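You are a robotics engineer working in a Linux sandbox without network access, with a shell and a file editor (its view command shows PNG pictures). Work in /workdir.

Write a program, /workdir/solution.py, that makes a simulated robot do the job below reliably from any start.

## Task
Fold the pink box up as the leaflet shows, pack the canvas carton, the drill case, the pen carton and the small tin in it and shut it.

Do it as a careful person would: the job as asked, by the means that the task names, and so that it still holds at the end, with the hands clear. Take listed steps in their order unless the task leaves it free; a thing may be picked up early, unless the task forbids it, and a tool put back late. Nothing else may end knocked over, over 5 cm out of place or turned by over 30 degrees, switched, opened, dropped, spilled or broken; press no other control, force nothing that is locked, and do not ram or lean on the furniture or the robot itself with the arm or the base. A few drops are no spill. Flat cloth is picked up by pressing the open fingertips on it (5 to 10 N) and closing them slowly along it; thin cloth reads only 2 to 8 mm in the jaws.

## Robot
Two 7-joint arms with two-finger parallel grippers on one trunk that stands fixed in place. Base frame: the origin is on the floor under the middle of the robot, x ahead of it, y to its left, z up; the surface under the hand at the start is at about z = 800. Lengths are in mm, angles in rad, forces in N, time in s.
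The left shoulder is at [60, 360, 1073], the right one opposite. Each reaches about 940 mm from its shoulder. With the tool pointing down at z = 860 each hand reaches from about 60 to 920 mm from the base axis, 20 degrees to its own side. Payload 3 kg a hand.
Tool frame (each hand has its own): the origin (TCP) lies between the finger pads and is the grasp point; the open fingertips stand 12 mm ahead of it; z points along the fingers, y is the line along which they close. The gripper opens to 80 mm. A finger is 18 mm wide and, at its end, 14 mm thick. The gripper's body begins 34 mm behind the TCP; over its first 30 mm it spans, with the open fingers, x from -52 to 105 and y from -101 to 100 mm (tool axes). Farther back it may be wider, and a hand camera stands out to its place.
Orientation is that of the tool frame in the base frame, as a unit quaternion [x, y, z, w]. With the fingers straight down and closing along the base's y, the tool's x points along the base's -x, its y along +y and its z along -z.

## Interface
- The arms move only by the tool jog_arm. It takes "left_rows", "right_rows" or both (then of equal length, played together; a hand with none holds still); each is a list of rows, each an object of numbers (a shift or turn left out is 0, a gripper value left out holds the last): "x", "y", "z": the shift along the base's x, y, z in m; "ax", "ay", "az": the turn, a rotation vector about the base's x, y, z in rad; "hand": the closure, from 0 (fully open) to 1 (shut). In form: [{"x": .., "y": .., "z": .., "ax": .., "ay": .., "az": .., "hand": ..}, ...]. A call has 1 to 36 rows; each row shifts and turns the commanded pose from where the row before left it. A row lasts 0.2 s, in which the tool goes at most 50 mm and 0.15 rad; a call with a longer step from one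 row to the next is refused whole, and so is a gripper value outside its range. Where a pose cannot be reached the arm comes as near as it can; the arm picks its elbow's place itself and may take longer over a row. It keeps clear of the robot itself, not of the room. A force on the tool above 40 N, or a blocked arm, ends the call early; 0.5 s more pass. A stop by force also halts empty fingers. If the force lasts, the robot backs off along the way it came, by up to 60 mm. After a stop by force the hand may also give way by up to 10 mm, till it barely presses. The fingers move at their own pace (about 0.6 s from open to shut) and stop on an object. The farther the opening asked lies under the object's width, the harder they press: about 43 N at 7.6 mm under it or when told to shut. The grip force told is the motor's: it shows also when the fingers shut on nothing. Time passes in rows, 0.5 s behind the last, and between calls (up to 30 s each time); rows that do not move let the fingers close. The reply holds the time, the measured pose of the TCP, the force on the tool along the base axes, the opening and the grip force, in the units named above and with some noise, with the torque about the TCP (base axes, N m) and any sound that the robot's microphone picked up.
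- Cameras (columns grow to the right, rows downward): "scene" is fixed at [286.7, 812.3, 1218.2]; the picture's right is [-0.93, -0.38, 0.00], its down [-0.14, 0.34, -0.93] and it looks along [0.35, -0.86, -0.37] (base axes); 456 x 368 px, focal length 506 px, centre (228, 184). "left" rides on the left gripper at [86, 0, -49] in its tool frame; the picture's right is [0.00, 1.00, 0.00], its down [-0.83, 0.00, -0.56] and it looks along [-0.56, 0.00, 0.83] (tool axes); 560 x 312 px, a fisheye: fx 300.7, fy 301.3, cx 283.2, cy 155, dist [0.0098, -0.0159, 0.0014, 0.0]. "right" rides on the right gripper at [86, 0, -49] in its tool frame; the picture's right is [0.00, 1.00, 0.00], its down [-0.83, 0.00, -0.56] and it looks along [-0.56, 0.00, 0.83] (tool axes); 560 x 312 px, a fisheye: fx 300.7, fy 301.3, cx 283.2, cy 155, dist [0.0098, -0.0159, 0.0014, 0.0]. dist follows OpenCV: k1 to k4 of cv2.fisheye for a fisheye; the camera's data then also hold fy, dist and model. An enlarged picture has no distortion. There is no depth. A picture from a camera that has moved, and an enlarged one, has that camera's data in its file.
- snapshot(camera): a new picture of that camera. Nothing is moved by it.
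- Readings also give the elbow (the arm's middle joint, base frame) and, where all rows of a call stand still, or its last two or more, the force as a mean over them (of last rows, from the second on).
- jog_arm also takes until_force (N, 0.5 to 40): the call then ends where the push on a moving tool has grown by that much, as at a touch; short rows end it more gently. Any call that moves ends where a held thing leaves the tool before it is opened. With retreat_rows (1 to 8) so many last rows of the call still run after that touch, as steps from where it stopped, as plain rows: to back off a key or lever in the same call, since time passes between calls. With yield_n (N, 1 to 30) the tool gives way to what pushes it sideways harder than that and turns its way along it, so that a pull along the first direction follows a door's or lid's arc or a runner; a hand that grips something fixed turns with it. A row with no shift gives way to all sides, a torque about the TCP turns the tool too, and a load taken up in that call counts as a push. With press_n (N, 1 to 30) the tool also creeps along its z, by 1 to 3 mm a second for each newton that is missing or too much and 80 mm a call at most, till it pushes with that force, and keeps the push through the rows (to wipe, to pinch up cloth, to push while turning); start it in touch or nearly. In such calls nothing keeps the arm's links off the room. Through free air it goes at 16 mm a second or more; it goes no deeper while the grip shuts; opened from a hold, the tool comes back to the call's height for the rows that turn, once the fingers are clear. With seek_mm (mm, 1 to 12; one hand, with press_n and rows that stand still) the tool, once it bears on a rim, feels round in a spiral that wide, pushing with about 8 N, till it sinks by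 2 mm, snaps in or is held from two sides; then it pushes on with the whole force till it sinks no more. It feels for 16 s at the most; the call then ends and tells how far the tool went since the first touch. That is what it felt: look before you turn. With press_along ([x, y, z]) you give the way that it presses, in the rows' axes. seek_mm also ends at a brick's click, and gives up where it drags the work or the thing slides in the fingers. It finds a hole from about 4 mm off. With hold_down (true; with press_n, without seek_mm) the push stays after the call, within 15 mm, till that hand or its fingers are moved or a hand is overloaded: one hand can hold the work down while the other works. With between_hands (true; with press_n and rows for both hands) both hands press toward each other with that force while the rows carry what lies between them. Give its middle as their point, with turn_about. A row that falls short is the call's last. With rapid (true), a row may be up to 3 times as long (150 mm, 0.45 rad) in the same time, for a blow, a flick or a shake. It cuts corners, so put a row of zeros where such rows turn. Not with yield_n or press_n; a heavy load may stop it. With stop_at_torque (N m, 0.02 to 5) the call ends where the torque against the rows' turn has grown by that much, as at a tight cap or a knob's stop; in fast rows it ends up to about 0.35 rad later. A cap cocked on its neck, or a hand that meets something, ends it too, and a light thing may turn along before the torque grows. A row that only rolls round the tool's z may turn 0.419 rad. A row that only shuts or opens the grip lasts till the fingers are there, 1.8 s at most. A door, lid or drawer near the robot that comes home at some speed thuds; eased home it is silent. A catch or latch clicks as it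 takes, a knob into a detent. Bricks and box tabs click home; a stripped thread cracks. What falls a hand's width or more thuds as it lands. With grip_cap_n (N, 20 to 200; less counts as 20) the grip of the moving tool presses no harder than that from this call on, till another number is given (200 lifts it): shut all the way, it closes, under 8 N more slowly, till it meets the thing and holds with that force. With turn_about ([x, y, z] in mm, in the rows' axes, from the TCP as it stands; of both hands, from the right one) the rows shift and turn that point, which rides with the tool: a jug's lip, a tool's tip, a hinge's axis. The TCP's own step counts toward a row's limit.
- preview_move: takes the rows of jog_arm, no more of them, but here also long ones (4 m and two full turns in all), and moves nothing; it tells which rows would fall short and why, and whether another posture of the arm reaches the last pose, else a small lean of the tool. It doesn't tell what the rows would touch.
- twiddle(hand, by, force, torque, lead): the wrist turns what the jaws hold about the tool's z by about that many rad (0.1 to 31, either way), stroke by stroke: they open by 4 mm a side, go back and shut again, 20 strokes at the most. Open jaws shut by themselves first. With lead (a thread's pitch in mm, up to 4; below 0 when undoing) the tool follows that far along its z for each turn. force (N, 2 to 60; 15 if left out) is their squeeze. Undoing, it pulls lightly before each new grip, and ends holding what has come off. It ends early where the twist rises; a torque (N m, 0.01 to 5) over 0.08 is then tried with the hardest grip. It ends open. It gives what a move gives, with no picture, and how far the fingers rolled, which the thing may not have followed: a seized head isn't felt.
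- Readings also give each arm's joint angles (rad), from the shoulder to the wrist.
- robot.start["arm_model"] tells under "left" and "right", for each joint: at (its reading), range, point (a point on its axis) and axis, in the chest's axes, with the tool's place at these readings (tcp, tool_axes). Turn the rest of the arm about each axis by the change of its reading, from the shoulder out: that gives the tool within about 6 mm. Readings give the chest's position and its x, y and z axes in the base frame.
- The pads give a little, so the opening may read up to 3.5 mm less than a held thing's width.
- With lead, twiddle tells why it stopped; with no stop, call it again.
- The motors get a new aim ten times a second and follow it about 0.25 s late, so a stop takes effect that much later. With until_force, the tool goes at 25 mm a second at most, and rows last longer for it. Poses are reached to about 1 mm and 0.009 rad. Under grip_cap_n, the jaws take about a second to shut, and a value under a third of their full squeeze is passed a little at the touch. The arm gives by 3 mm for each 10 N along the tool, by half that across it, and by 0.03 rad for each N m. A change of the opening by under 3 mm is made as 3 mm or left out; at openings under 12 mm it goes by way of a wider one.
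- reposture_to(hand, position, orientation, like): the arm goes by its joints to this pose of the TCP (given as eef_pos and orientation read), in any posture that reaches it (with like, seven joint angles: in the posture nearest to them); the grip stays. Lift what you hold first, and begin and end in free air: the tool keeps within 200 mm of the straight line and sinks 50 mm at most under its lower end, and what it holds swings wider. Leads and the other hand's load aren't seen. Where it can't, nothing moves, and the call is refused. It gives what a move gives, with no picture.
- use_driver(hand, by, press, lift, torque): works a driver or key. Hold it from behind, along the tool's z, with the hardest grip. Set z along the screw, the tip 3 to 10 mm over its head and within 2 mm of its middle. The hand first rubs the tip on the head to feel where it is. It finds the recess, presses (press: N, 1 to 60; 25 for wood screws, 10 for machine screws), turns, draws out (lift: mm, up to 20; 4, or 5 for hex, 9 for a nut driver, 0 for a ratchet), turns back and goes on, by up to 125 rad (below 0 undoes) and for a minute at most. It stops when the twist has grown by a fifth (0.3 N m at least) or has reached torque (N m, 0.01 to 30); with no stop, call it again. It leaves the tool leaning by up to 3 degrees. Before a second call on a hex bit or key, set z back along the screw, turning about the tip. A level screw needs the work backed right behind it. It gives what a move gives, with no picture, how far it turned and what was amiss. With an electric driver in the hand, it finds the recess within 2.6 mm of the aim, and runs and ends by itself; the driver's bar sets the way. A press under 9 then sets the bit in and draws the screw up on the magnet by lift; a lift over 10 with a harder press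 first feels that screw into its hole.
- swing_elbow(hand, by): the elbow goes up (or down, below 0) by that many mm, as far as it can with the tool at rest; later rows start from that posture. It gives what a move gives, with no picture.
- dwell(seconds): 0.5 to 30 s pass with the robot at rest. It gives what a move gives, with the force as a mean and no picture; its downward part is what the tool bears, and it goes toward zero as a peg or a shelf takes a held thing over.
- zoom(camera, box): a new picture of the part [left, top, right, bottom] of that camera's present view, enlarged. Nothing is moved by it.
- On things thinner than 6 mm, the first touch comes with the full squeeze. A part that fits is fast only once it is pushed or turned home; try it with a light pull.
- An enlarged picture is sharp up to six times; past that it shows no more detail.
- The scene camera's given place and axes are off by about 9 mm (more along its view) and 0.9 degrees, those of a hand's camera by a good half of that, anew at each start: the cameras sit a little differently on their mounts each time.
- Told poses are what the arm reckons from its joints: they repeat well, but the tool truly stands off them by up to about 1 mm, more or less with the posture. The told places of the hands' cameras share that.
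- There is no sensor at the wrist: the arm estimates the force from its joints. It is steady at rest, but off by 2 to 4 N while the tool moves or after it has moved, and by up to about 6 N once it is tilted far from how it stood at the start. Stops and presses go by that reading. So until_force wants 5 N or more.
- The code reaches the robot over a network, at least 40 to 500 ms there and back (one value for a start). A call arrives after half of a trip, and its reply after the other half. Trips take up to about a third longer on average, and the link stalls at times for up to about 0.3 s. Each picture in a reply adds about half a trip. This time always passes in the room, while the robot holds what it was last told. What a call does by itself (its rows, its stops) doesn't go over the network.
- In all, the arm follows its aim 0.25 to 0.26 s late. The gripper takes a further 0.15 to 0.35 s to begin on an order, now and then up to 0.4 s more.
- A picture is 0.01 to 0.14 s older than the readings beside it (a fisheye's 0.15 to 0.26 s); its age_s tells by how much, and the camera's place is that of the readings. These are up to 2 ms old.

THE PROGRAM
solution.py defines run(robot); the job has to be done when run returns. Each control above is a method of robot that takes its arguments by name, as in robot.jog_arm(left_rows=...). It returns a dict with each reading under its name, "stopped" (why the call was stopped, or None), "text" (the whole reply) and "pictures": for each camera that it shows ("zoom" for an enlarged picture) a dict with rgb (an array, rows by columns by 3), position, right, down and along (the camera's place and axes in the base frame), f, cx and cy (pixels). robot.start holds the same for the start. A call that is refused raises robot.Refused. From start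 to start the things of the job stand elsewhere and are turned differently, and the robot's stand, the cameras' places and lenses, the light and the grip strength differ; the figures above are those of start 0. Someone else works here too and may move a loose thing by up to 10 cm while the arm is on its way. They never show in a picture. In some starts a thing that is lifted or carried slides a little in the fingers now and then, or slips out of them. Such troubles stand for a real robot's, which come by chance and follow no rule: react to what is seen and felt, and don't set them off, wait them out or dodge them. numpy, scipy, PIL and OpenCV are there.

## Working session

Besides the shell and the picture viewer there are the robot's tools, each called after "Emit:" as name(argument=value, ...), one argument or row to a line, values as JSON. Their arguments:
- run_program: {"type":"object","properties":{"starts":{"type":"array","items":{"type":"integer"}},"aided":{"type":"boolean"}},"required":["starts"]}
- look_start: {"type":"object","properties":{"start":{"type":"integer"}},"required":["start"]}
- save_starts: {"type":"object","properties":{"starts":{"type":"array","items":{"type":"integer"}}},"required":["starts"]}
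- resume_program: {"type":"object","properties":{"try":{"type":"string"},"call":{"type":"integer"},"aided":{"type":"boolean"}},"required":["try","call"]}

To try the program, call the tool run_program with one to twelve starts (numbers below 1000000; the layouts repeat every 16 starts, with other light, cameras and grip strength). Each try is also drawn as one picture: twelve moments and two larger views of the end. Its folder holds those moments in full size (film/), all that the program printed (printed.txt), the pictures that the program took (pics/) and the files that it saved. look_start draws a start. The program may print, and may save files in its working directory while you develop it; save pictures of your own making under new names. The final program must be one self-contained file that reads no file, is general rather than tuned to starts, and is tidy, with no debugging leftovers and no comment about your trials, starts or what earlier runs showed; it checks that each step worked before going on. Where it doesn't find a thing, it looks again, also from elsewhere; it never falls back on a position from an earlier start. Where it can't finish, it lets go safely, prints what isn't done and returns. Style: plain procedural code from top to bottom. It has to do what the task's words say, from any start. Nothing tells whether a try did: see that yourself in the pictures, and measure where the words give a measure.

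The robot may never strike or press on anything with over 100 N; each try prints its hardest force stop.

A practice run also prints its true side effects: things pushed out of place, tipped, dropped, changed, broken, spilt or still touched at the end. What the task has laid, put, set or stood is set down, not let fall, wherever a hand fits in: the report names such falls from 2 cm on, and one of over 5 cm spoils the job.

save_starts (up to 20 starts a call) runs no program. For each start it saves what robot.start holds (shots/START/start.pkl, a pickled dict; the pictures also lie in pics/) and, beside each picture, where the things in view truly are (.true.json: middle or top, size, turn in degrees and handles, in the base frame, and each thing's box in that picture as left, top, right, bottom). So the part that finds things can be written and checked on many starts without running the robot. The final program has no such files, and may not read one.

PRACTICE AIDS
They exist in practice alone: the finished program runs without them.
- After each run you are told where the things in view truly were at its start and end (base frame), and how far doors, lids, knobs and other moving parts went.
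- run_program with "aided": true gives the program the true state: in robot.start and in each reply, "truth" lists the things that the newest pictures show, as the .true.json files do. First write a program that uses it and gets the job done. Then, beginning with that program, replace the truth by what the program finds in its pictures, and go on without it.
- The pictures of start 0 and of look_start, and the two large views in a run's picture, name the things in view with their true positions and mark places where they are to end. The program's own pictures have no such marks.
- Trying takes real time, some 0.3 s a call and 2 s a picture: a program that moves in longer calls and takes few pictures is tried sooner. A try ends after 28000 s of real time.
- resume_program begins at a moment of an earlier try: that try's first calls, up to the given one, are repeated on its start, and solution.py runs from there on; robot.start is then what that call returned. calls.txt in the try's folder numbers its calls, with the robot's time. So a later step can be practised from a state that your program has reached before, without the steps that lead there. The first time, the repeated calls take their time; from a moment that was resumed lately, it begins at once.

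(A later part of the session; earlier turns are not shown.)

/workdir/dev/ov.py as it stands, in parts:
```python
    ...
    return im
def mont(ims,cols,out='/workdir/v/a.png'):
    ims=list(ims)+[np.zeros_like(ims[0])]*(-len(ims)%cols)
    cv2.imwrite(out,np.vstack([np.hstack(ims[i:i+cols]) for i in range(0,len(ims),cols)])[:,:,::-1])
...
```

Emit:
run_program(
  starts=[111,100,101,102,103,104],
  aided=false,
)

```text
start 111: the program ran to its end; ended at 726 s after 437 calls; force stops 0; side effects: none; picture: runs/062_start111/film.png
truly, at the start (base frame, mm): pink box middle [713.0, -335.0, 801.0], turned 151.0 degrees; canvas carton middle [634.0, 257.0, 810.0], turned 97.0 degrees; pink box inside top [712.0, -336.0, 803.0], turned 151.0 degrees; drill case middle [595.0, -97.0, 810.0], turned 164.0 degrees; pen carton middle [540.0, 200.0, 809.0], turned -75.0 degrees; small tin middle [581.0, 63.0, 809.0], turned 61.0 degrees; leaflet middle [794.0, 140.0, 933.0], turned -90.0 degrees; pink box right side middle [610.0, -277.0, 801.0], turned to 0.0 degrees (shut 90.0, open 0.0); pink box right back ear middle [555.0, -375.0, 801.0], turned to 0.0 degrees (shut 90.0, open 0.0); pink box right front ear middle [665.0, -179.0, 801.0], turned to -0.0 degrees (shut 90.0, open 0.0); pink box back wall middle [658.0, -434.0, 801.0], turned to -0.0 degrees (shut 90.0, open 0.0); pink box front wall middle [768.0, -236.0, 801.0], turned to -0.0 degrees (shut 90.0, open 0.0); pink box wall top middle [783.0, -210.0, 801.0], turned to -0.0 degrees (shut 90.0, open 0.0); pink box right lid wing middle [509.0, -478.0, 801.0], turned to 0.0 degrees (shut 90.0, open 0.0); pink box inner wall middle [797.0, -184.0, 801.0], turned to -0.0 degrees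 (shut 90.0, open 0.0); pink box lid middle [605.0, -528.0, 801.0], turned to 0.0 degrees (shut 90.0, open 0.0)
truly, at the end (base frame, mm): canvas carton middle [574.0, -306.0, 813.0], turned -92.0 degrees; pink box back wall middle [580.0, -386.0, 828.0], turned to 87.7 degrees (shut 90.0, open 0.0); pink box right lid wing middle [496.0, -298.0, 835.0], turned to 90.8 degrees (shut 90.0, open 0.0); pink box lid middle [583.0, -305.0, 855.0], turned to 91.8 degrees (shut 90.0, open 0.0); pink box right side middle [492.0, -295.0, 828.0], turned to 89.8 degrees (shut 90.0, open 0.0); pink box wall top middle [586.0, -215.0, 855.0], turned to 89.1 degrees (shut 90.0, open 0.0); pink box left side middle [675.0, -301.0, 828.0], turned to 89.2 degrees (shut 90.0, open 0.0); pink box lid flap middle [586.0, -223.0, 834.0], turned to 87.9 degrees (shut 90.0, open 0.0); pink box inner wall middle [586.0, -218.0, 829.0], turned to 90.1 degrees (shut 90.0, open 0.0); pink box front wall middle [586.0, -211.0, 828.0], turned to 89.5 degrees (shut 90.0, open 0.0)
truly, parts that move: pink box right side turns from 90 (shut) to 0 (open) degrees: 0 at the start, 0 to 129.2 on the way, 89.8 at the end; pink box right back ear turns from 90 (shut) to 0 (open) degrees: 0 at the start, 0 to 171.2 on the way, 89.5 at the end; pink box right front ear turns from 90 (shut) to 0 (open) degrees: -0 at the start, -0 to 172 on the way, 89.6 at the end; pink box back wall turns from 90 (shut) to 0 (open) degrees: -0 at the start, -1.1 to 90.5 on the way, 87.7 at the end; pink box front wall turns from 90 (shut) to 0 (open) degrees: -0 at the start, -0.4 to 90.5 on the way, 89.5 at the end; pink box wall top turns from 90 (shut) to 0 (open) degrees: -0 at the start, -0.2 to 97 on the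 way, 89.1 at the end; pink box right lid wing turns from 90 (shut) to 0 (open) degrees: 0 at the start, 0 to 172 on the way, 90.8 at the end; pink box inner wall turns from 90 (shut) to 0 (open) degrees: -0 at the start, -0.1 to 112.3 on the way, 90.1 at the end
The box is folded, packed and shut.

start 100: the program ran to its end; ended at 726 s after 436 calls; force stops 0; side effects: none; picture: runs/062_start100/film.png
truly, at the start (base frame, mm): pink box middle [702.0, -402.0, 801.0], turned -173.0 degrees; canvas carton middle [720.0, 170.0, 810.0], turned -93.0 degrees; pink box inside top [702.0, -403.0, 803.0], turned -173.0 degrees; drill case middle [734.0, 14.0, 810.0], turned -87.0 degrees; pen carton middle [642.0, 65.0, 809.0], turned -85.0 degrees; small tin middle [650.0, -81.0, 809.0], turned 101.0 degrees; pink box right side middle [584.0, -416.0, 801.0], turned to -0.0 degrees (shut 90.0, open 0.0); pink box right front ear middle [571.0, -305.0, 801.0], turned to -0.0 degrees (shut 90.0, open 0.0); pink box front wall middle [688.0, -289.0, 801.0], turned to -0.0 degrees (shut 90.0, open 0.0); pink box wall top middle [684.0, -260.0, 801.0], turned to -0.0 degrees (shut 90.0, open 0.0); pink box right back ear middle [598.0, -528.0, 801.0], turned to 0.0 degrees (shut 90.0, open 0.0); pink box inner wall middle [680.0, -231.0, 801.0], turned to -0.0 degrees (shut 90.0, open 0.0); pink box back wall middle [716.0, -514.0, 801.0], turned to -0.0 degrees (shut 90.0, open 0.0); leaflet middle [894.0, 90.0, 933.0], turned -90.0 degrees; pink box left side middle [819.0, -387.0, 801.0], turned to 0.0 degrees (shut 90.0, open 0.0); pink box left front ear middle [805.0, -276.0, 801.0], turned to -0.0 degrees (shut 90.0, open 0.0)
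truly, at the end (base frame, mm): canvas carton middle [672.0, -272.0, 813.0], turned 91.0 degrees; pen carton middle [612.0, -269.0, 812.0], turned -89.0 degrees; small tin middle [738.0, -316.0, 812.0], turned -116.0 degrees; pink box right back ear middle [619.0, -349.0, 828.0], turned to 89.5 degrees (shut 90.0, open 0.0); pink box right lid wing middle [595.0, -269.0, 834.0], turned to 92.2 degrees (shut 90.0, open 0.0); pink box back wall middle [681.0, -353.0, 828.0], turned to 87.6 degrees (shut 90.0, open 0.0); pink box right side middle [589.0, -265.0, 828.0], turned to 89.8 degrees (shut 90.0, open 0.0); pink box lid middle [681.0, -272.0, 855.0], turned to 92.1 degrees (shut 90.0, open 0.0); pink box left back ear middle [743.0, -349.0, 828.0], turned to 89.5 degrees (shut 90.0, open 0.0)
truly, parts that move: pink box right side turns from 90 (shut) to 0 (open) degrees: -0 at the start, -0 to 127.9 on the way, 89.8 at the end; pink box right front ear turns from 90 (shut) to 0 (open) degrees: -0 at the start, -0 to 171.2 on the way, 89.6 at the end; pink box front wall turns from 90 (shut) to 0 (open) degrees: -0 at the start, -0.5 to 90.5 on the way, 89.5 at the end; pink box wall top turns from 90 (shut) to 0 (open) degrees: -0 at the start, -0 to 98.3 on the way, 89.5 at the end; pink box right back ear turns from 90 (shut) to 0 (open) degrees: 0 at the start, 0 to 170.8 on the way, 89.5 at the end; pink box inner wall turns from 90 (shut) to 0 (open) degrees: -0 at the start, -0 to 108.4 on the way, 89.7 at the end; pink box back wall turns from 90 (shut) to 0 (open) degrees: -0 at the start, -5 to 90.5 on the way, 87.6 at the end; pink box left side turns from 90 (shut) to 0 (open) degrees: 0 at the start, 0 to 128.6 on the way, 89.2 at the end
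The box is folded, packed and shut.

start 101: the program ran to its end; ended at 735 s after 447 calls; force stops 0; side effects: none; picture: runs/062_start101/film.png
truly, at the start (base frame, mm): pink box middle [632.0, -310.0, 801.0], turned 151.0 degrees; canvas carton middle [592.0, 259.0, 810.0], turned -65.0 degrees; pink box inside top [631.0, -311.0, 803.0], turned 151.0 degrees; drill case middle [601.0, 8.0, 810.0], turned -174.0 degrees; pen carton middle [510.0, -56.0, 809.0], turned -81.0 degrees; small tin middle [564.0, 127.0, 809.0], turned -22.0 degrees; pink box right back ear middle [474.0, -352.0, 801.0], turned to 0.0 degrees (shut 90.0, open 0.0); pink box right side middle [528.0, -253.0, 801.0], turned to 0.0 degrees (shut 90.0, open 0.0); pink box back wall middle [577.0, -409.0, 801.0], turned to -0.0 degrees (shut 90.0, open 0.0); pink box right lid wing middle [429.0, -455.0, 801.0], turned to 0.0 degrees (shut 90.0, open 0.0); pink box right front ear middle [582.0, -155.0, 801.0], turned to -0.0 degrees (shut 90.0, open 0.0); pink box lid middle [525.0, -504.0, 801.0], turned to -0.0 degrees (shut 90.0, open 0.0); pink box front wall middle [686.0, -211.0, 801.0], turned to -0.0 degrees (shut 90.0, open 0.0); leaflet middle [794.0, 145.0, 933.0], turned -89.0 degrees; pink box wall top middle [701.0, -184.0, 801.0], turned to -0.0 degrees (shut 90.0, open 0.0); pink box left back ear middle [681.0, -465.0, 801.0], turned to 0.0 degrees (shut 90.0, open 0.0)
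truly, at the end (base frame, mm): canvas carton middle [581.0, -278.0, 813.0], turned 88.0 degrees; pink box right back ear middle [526.0, -352.0, 828.0], turned to 89.5 degrees (shut 90.0, open 0.0); pink box back wall middle [588.0, -359.0, 828.0], turned to 87.6 degrees (shut 90.0, open 0.0); pink box right lid wing middle [504.0, -272.0, 833.0], turned to 90.8 degrees (shut 90.0, open 0.0); pink box lid middle [591.0, -279.0, 854.0], turned to 92.6 degrees (shut 90.0, open 0.0); pink box right side middle [500.0, -268.0, 828.0], turned to 89.7 degrees (shut 90.0, open 0.0); pink box left back ear middle [650.0, -358.0, 828.0], turned to 89.5 degrees (shut 90.0, open 0.0); pink box left lid wing middle [678.0, -279.0, 833.0], turned to 90.7 degrees (shut 90.0, open 0.0); pink box left side middle [683.0, -275.0, 828.0], turned to 89.3 degrees (shut 90.0, open 0.0); pink box wall top middle [595.0, -188.0, 855.0], turned to 88.2 degrees (shut 90.0, open 0.0); pink box lid flap middle [594.0, -196.0, 832.0], turned to 87.1 degrees (shut 90.0, open 0.0); pink box inner wall middle [595.0, -192.0, 829.0], turned to 91.1 degrees (shut 90.0, open 0.0); pink box front wall middle [595.0, -185.0, 828.0], turned to 89.5 degrees (shut 90.0, open 0.0)
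truly, parts that move: pink box right back ear turns from 90 (shut) to 0 (open) degrees: 0 at the start, 0 to 172 on the way, 89.5 at the end; pink box right side turns from 90 (shut) to 0 (open) degrees: 0 at the start, 0 to 129.2 on the way, 89.7 at the end; pink box back wall turns from 90 (shut) to 0 (open) degrees: -0 at the start, -1.6 to 90.5 on the way, 87.6 at the end; pink box right lid wing turns from 90 (shut) to 0 (open) degrees: 0 at the start, 0 to 172 on the way, 90.8 at the end; pink box right front ear turns from 90 (shut) to 0 (open) degrees: -0 at the start, -0 to 171.8 on the way, 89.6 at the end; pink box lid turns from 90 (shut) to 0 (open) degrees: -0 at the start, -1.5 to 92.6 on the way, 92.6 at the end; pink box front wall turns from 90 (shut) to 0 (open) degrees: -0 at the start, -0.2 to 90.5 on the way, 89.5 at the end; pink box wall top turns from 90 (shut) to 0 (open) degrees: -0 at the start, -0.5 to 99 on the way, 88.2 at the end
The box is folded, packed and shut.

start 102: the program ran to its end; ended at 870 s after 426 calls; force stops 0; side effects: none; picture: runs/062_start102/film.png
truly, at the start (base frame, mm): pink box middle [691.0, -343.0, 801.0], turned -169.0 degrees; canvas carton middle [623.0, 249.0, 810.0], turned 102.0 degrees; pink box inside top [691.0, -345.0, 803.0], turned -169.0 degrees; drill case middle [591.0, -86.0, 810.0], turned -158.0 degrees; pen carton middle [511.0, 146.0, 809.0], turned -94.0 degrees; small tin middle [607.0, 16.0, 809.0], turned -122.0 degrees; pink box right front ear middle [554.0, -255.0, 801.0], turned to -0.0 degrees (shut 90.0, open 0.0); pink box right side middle [575.0, -365.0, 801.0], turned to 0.0 degrees (shut 90.0, open 0.0); pink box front wall middle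 [670.0, -232.0, 801.0], turned to -0.0 degrees (shut 90.0, open 0.0); pink box wall top middle [664.0, -203.0, 801.0], turned to -0.0 degrees (shut 90.0, open 0.0); pink box inner wall middle [658.0, -174.0, 801.0], turned to -0.0 degrees (shut 90.0, open 0.0); pink box right back ear middle [596.0, -476.0, 801.0], turned to 0.0 degrees (shut 90.0, open 0.0); leaflet middle [794.0, 146.0, 933.0], turned -90.0 degrees; pink box back wall middle [712.0, -455.0, 801.0], turned to -0.0 degrees (shut 90.0, open 0.0); pink box left front ear middle [786.0, -211.0, 801.0], turned to -0.0 degrees (shut 90.0, open 0.0); pink box left side middle [807.0, -321.0, 801.0], turned to 0.0 degrees (shut 90.0, open 0.0)
truly, at the end (base frame, mm): canvas carton middle [577.0, -297.0, 813.0], turned -91.0 degrees; pink box right back ear middle [523.0, -372.0, 828.0], turned to 89.5 degrees (shut 90.0, open 0.0); pink box back wall middle [585.0, -378.0, 828.0], turned to 87.6 degrees (shut 90.0, open 0.0); pink box right lid wing middle [501.0, -292.0, 834.0], turned to 92.4 degrees (shut 90.0, open 0.0); pink box lid middle [587.0, -297.0, 855.0], turned to 92.1 degrees (shut 90.0, open 0.0); pink box right side middle [496.0, -288.0, 828.0], turned to 89.7 degrees (shut 90.0, open 0.0); pink box left back ear middle [648.0, -375.0, 828.0], turned to 89.5 degrees (shut 90.0, open 0.0); pink box left lid wing middle [674.0, -296.0, 834.0], turned to 92.3 degrees (shut 90.0, open 0.0); pink box wall top middle [589.0, -207.0, 855.0], turned to 90.5 degrees (shut 90.0, open 0.0); pink box left side middle [679.0, -292.0, 828.0], turned to 89.3 degrees (shut 90.0, open 0.0); pink box lid flap middle [589.0, -215.0, 833.0], turned to 87.6 degrees (shut 90.0, open 0.0); pink box inner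 wall middle [589.0, -210.0, 828.0], turned to 88.7 degrees (shut 90.0, open 0.0); pink box front wall middle [590.0, -203.0, 828.0], turned to 89.5 degrees (shut 90.0, open 0.0)
truly, parts that move: pink box right front ear turns from 90 (shut) to 0 (open) degrees: -0 at the start, -0 to 171.9 on the way, 89.6 at the end; pink box right side turns from 90 (shut) to 0 (open) degrees: 0 at the start, 0 to 129.2 on the way, 89.7 at the end; pink box front wall turns from 90 (shut) to 0 (open) degrees: -0 at the start, -0.2 to 90.5 on the way, 89.5 at the end; pink box wall top turns from 90 (shut) to 0 (open) degrees: -0 at the start, -0.5 to 98.3 on the way, 90.5 at the end; pink box inner wall turns from 90 (shut) to 0 (open) degrees: -0 at the start, -0.4 to 110.7 on the way, 88.7 at the end; pink box right back ear turns from 90 (shut) to 0 (open) degrees: 0 at the start, 0 to 172 on the way, 89.5 at the end; pink box back wall turns from 90 (shut) to 0 (open) degrees: -0 at the start, -1.4 to 90.5 on the way, 87.6 at the end; pink box left front ear turns from 90 (shut) to 0 (open) degrees: -0 at the start, -0 to 171.6 on the way, 89.6 at the end
pack the drill case: stopped in row 4 (right hand): the held thing left the tool; the commanded pose is now the measured one
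The box is folded, packed and shut.

start 103: the program ran to its end; ended at 779 s after 424 calls; force stops 0; side effects: none; picture: runs/062_start103/film.png
truly, at the start (base frame, mm): pink box middle [677.0, -290.0, 801.0], turned -165.0 degrees; canvas carton middle [631.0, 155.0, 810.0], turned 85.0 degrees; pink box inside top [678.0, -292.0, 803.0], turned -165.0 degrees; drill case middle [538.0, 24.0, 810.0], turned 75.0 degrees; pen carton middle [552.0, 236.0, 809.0], turned 96.0 degrees; small tin middle [651.0, 6.0, 809.0], turned 42.0 degrees; pink box right side middle [563.0, -320.0, 801.0], turned to 0.0 degrees (shut 90.0, open 0.0); pink box right front ear middle [534.0, -212.0, 801.0], turned to -0.0 degrees (shut 90.0, open 0.0); pink box front wall middle [648.0, -181.0, 801.0], turned to -0.0 degrees (shut 90.0, open 0.0); pink box right back ear middle [592.0, -429.0, 801.0], turned to 0.0 degrees (shut 90.0, open 0.0); pink box wall top middle [641.0, -152.0, 801.0], turned to -0.0 degrees (shut 90.0, open 0.0); pink box back wall middle [706.0, -400.0, 801.0], turned to -0.0 degrees (shut 90.0, open 0.0); pink box inner wall middle [633.0, -123.0, 801.0], turned to -0.0 degrees (shut 90.0, open 0.0); leaflet middle [800.0, 185.0, 933.0], turned -90.0 degrees; pink box left side middle [792.0, -260.0, 801.0], turned to 0.0 degrees (shut 90.0, open 0.0); pink box left front ear middle [762.0, -151.0, 801.0], turned to -0.0 degrees (shut 90.0, open 0.0)
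truly, at the end (base frame, mm): pink box middle [584.0, -267.0, 801.0], turned 179.0 degrees; canvas carton middle [574.0, -272.0, 813.0], turned 89.0 degrees; pink box inside top [584.0, -268.0, 803.0], turned 179.0 degrees; drill case middle [636.0, -244.0, 813.0], turned 89.0 degrees; pen carton middle [516.0, -269.0, 812.0], turned 89.0 degrees; small tin middle [638.0, -317.0, 812.0], turned 98.0 degrees; pink box right back ear middle [519.0, -349.0, 828.0], turned to 89.5 degrees (shut 90.0, open 0.0); pink box back wall middle [582.0, -354.0, 828.0], turned to 87.6 degrees (shut 90.0, open 0.0); pink box right lid wing middle [497.0, -268.0, 834.0], turned to 91.6 degrees (shut 90.0, open 0.0); pink box lid middle [584.0, -274.0, 855.0], turned to 92.2 degrees (shut 90.0, open 0.0); pink box left back ear middle [644.0, -352.0, 828.0], turned to 89.5 degrees (shut 90.0, open 0.0); pink box right side middle [492.0, -265.0, 828.0], turned to 89.7 degrees (shut 90.0, open 0.0); pink box left lid wing middle [670.0, -272.0, 834.0], turned to 92.0 degrees (shut 90.0, open 0.0); pink box left side middle [676.0, -269.0, 828.0], turned to 89.3 degrees (shut 90.0, open 0.0); pink box wall top middle [586.0, -183.0, 855.0], turned to 90.1 degrees (shut 90.0, open 0.0); pink box right front ear middle [523.0, -182.0, 828.0], turned to 89.6 degrees (shut 90.0, open 0.0)
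truly, parts that move: pink box right side turns from 90 (shut) to 0 (open) degrees: 0 at the start, 0 to 128.8 on the way, 89.7 at the end; pink box right front ear turns from 90 (shut) to 0 (open) degrees: -0 at the start, -0 to 171 on the way, 89.6 at the end; pink box front wall turns from 90 (shut) to 0 (open) degrees: -0 at the start, -0.3 to 90.5 on the way, 89.5 at the end; pink box right back ear turns from 90 (shut) to 0 (open) degrees: 0 at the start, 0 to 172 on the way, 89.5 at the end; pink box wall top turns from 90 (shut) to 0 (open) degrees: -0 at the start, -0.2 to 97.6 on the way, 90.1 at the end; pink box back wall turns from 90 (shut) to 0 (open) degrees: -0 at the start, -1.8 to 90.5 on the way, 87.6 at the end; pink box inner wall turns from 90 (shut) to 0 (open) degrees: -0 at the start, -0.1 to 110.4 on the way, 89.1 at the end; pink box left side turns from 90 (shut) to 0 (open) degrees: 0 at the start, 0 to 129.1 on the way, 89.3 at the end
pack the small tin: stopped in row 3 (right hand): the held thing left the tool; the commanded pose is now the measured one
pack the small tin: the fingers have missed the small tin
The box is folded, packed and shut.

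start 104: the program ran to its end; ended at 857 s after 424 calls; force stops 0; side effects: none; picture: runs/062_start104/film.png
truly, at the start (base frame, mm): pink box middle [688.0, -333.0, 801.0], turned 147.0 degrees; canvas carton middle [631.0, 258.0, 810.0], turned 152.0 degrees; pink box inside top [687.0, -334.0, 803.0], turned 147.0 degrees; drill case middle [645.0, -43.0, 810.0], turned 134.0 degrees; pen carton middle [576.0, 110.0, 809.0], turned -86.0 degrees; small tin middle [651.0, 65.0, 809.0], turned -171.0 degrees; pink box right side middle [589.0, -268.0, 801.0], turned to 0.0 degrees (shut 90.0, open 0.0); pink box right back ear middle [527.0, -362.0, 801.0], turned to 0.0 degrees (shut 90.0, open 0.0); pink box right front ear middle [651.0, -174.0, 801.0], turned to -0.0 degrees (shut 90.0, open 0.0); pink box back wall middle [626.0, -428.0, 801.0], turned to -0.0 degrees (shut 90.0, open 0.0); pink box right lid wing middle [475.0, -462.0, 801.0], turned to 0.0 degrees (shut 90.0, open 0.0); leaflet middle [831.0, 106.0, 933.0], turned -85.0 degrees; pink box front wall middle [750.0, -238.0, 801.0], turned to -0.0 degrees (shut 90.0, open 0.0); pink box lid middle [567.0, -518.0, 801.0], turned to -0.0 degrees (shut 90.0, open 0.0); pink box wall top middle [766.0, -213.0, 801.0], turned to -0.0 degrees (shut 90.0, open 0.0); pink box inner wall middle [782.0, -188.0, 801.0], turned to -0.0 degrees (shut 90.0, open 0.0)
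truly, at the end (base frame, mm): pink box middle [637.0, -268.0, 801.0], turned 178.0 degrees; canvas carton middle [627.0, -273.0, 813.0], turned -91.0 degrees; pen carton middle [569.0, -269.0, 812.0], turned -92.0 degrees; small tin middle [694.0, -322.0, 812.0], turned -117.0 degrees; pink box right back ear middle [572.0, -350.0, 828.0], turned to 89.5 degrees (shut 90.0, open 0.0); pink box back wall middle [634.0, -356.0, 828.0], turned to 87.9 degrees (shut 90.0, open 0.0); pink box right lid wing middle [550.0, -269.0, 834.0], turned to 90.7 degrees (shut 90.0, open 0.0); pink box right side middle [545.0, -265.0, 828.0], turned to 89.6 degrees (shut 90.0, open 0.0); pink box lid middle [637.0, -275.0, 855.0], turned to 92.0 degrees (shut 90.0, open 0.0); pink box left back ear middle [697.0, -353.0, 828.0], turned to 89.9 degrees (shut 90.0, open 0.0); pink box left lid wing middle [723.0, -274.0, 834.0], turned to 92.7 degrees (shut 90.0, open 0.0); pink box wall top middle [639.0, -185.0, 855.0], turned to 86.0 degrees (shut 90.0, open 0.0); pink box lid flap middle [639.0, -193.0, 833.0], turned to 87.7 degrees (shut 90.0, open 0.0); pink box left side middle [729.0, -271.0, 828.0], turned to 89.3 degrees (shut 90.0, open 0.0)
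truly, parts that move: pink box right side turns from 90 (shut) to 0 (open) degrees: 0 at the start, 0 to 128.4 on the way, 89.6 at the end; pink box right back ear turns from 90 (shut) to 0 (open) degrees: 0 at the start, 0 to 172 on the way, 89.5 at the end; pink box right front ear turns from 90 (shut) to 0 (open) degrees: -0 at the start, -0 to 172 on the way, 89.6 at the end; pink box back wall turns from 90 (shut) to 0 (open) degrees: -0 at the start, -1.9 to 90.5 on the way, 87.9 at the end; pink box right lid wing turns from 90 (shut) to 0 (open) degrees: 0 at the start, 0 to 172 on the way, 90.7 at the end; pink box front wall turns from 90 (shut) to 0 (open) degrees: -0 at the start, -0.4 to 90.5 on the way, 89.5 at the end; pink box lid turns from 90 (shut) to 0 (open) degrees: -0 at the start, -2.2 to 92 on the way, 92 at the end; pink box wall top turns from 90 (shut) to 0 (open) degrees: -0 at the start, -0.5 to 97.5 on the way, 86 at the end
The box is folded, packed and shut.
```

```bash
cd /workdir; ls runs/062_start111 runs/062_start111/pics | head -80; tail -5 runs/062_start111/calls.txt
```

```text
runs/062_start111:
calls.txt
film
film.png
pics
printed.txt
solution.py

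runs/062_start111/pics:
000_left.json
000_left.png
000_right.json
000_right.png
000_scene.json
000_scene.png
003_right.json
003_right.png
010_right.json
010_right.png
012_right.json
012_right.png
015_right.json
015_right.png
017_right.json
017_right.png
020_right.json
020_right.png
022_right.json
022_right.png
031_right.json
031_right.png
040_right.json
040_right.png
048_right.json
048_right.png
057_right.json
057_right.png
066_right.json
066_right.png
074_right.json
074_right.png
083_right.json
083_right.png
092_right.json
092_right.png
101_right.json
101_right.png
103_right.json
103_right.png
107_left.json
107_left.png
109_left.json
109_left.png
113_right.json
113_right.png
126_right.json
126_right.png
139_right.json
139_right.png
149_right.json
149_right.png
162_left.json
162_left.png
169_left.json
169_left.png
181_right.json
181_right.png
189_right.json
189_right.png
198_right.json
198_right.png
248_right.json
248_right.png
250_right.json
250_right.png
260_right.json
260_right.png
272_right.json
272_right.png
284_right.json
433 718.2 s jog_arm
434 721.7 s jog_arm
435 723.7 s jog_arm
436 723.7 s snapshot
437 725.5 s jog_arm
```

View /workdir/runs/062_start111/film.png

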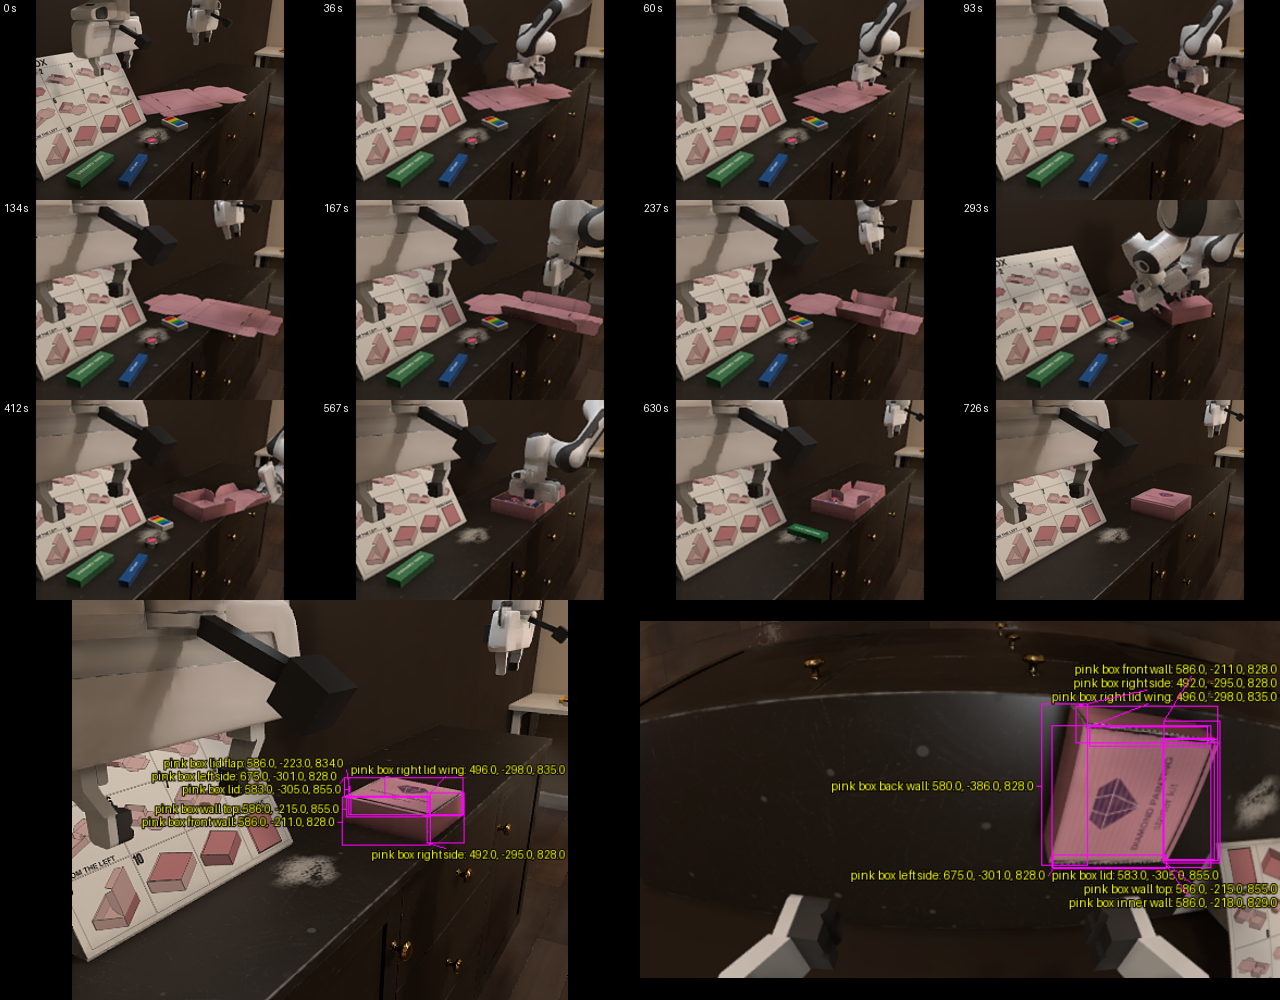

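```bash
cd /workdir && ls runs/062_start111/pics | grep png | tail -8; ls runs/062_start111/film; cat > dev/sheet.py <<'EOF'
"""sheet.py run : last pictures of each try side by side"""
import sys,glob,cv2,numpy as np
rows=[]
for d in sorted(glob.glob(f'/workdir/runs/{sys.argv[1]}_start*')):
    p=sorted(glob.glob(d+'/pics/*_right.png'))
    ims=[cv2.imread(f) for f in (p[-4],p[-1])]
    ims=[cv2.resize(i[:, 80:480],None,fx=1,fy=1) for i in ims]
    ims=[np.clip((i/255.)**0.7*255,0,255).astype(np.uint8) for i in ims]
    r=np.hstack(ims); cv2.putText(r,d.split('_')[-1],(5,20),0,0.7,(0,255,255),2); rows.append(r)
while len(rows)%2: rows.append(rows[0]*0)
cv2.imwrite('/workdir/v/a.png',np.vstack([np.hstack(rows[i:i+2]) for i in range(0,len(rows),2)]))
EOF
python dev/sheet.py 062
```

```text
420_right.png
423_left.png
438_right.png
440_right.png
452_right.png
458_right.png
470_right.png
488_right.png
00_0s.png
01_36s.png
02_60s.png
03_93s.png
04_134s.png
05_167s.png
06_237s.png
07_293s.png
08_412s.png
09_567s.png
10_630s.png
11_726s.png
```

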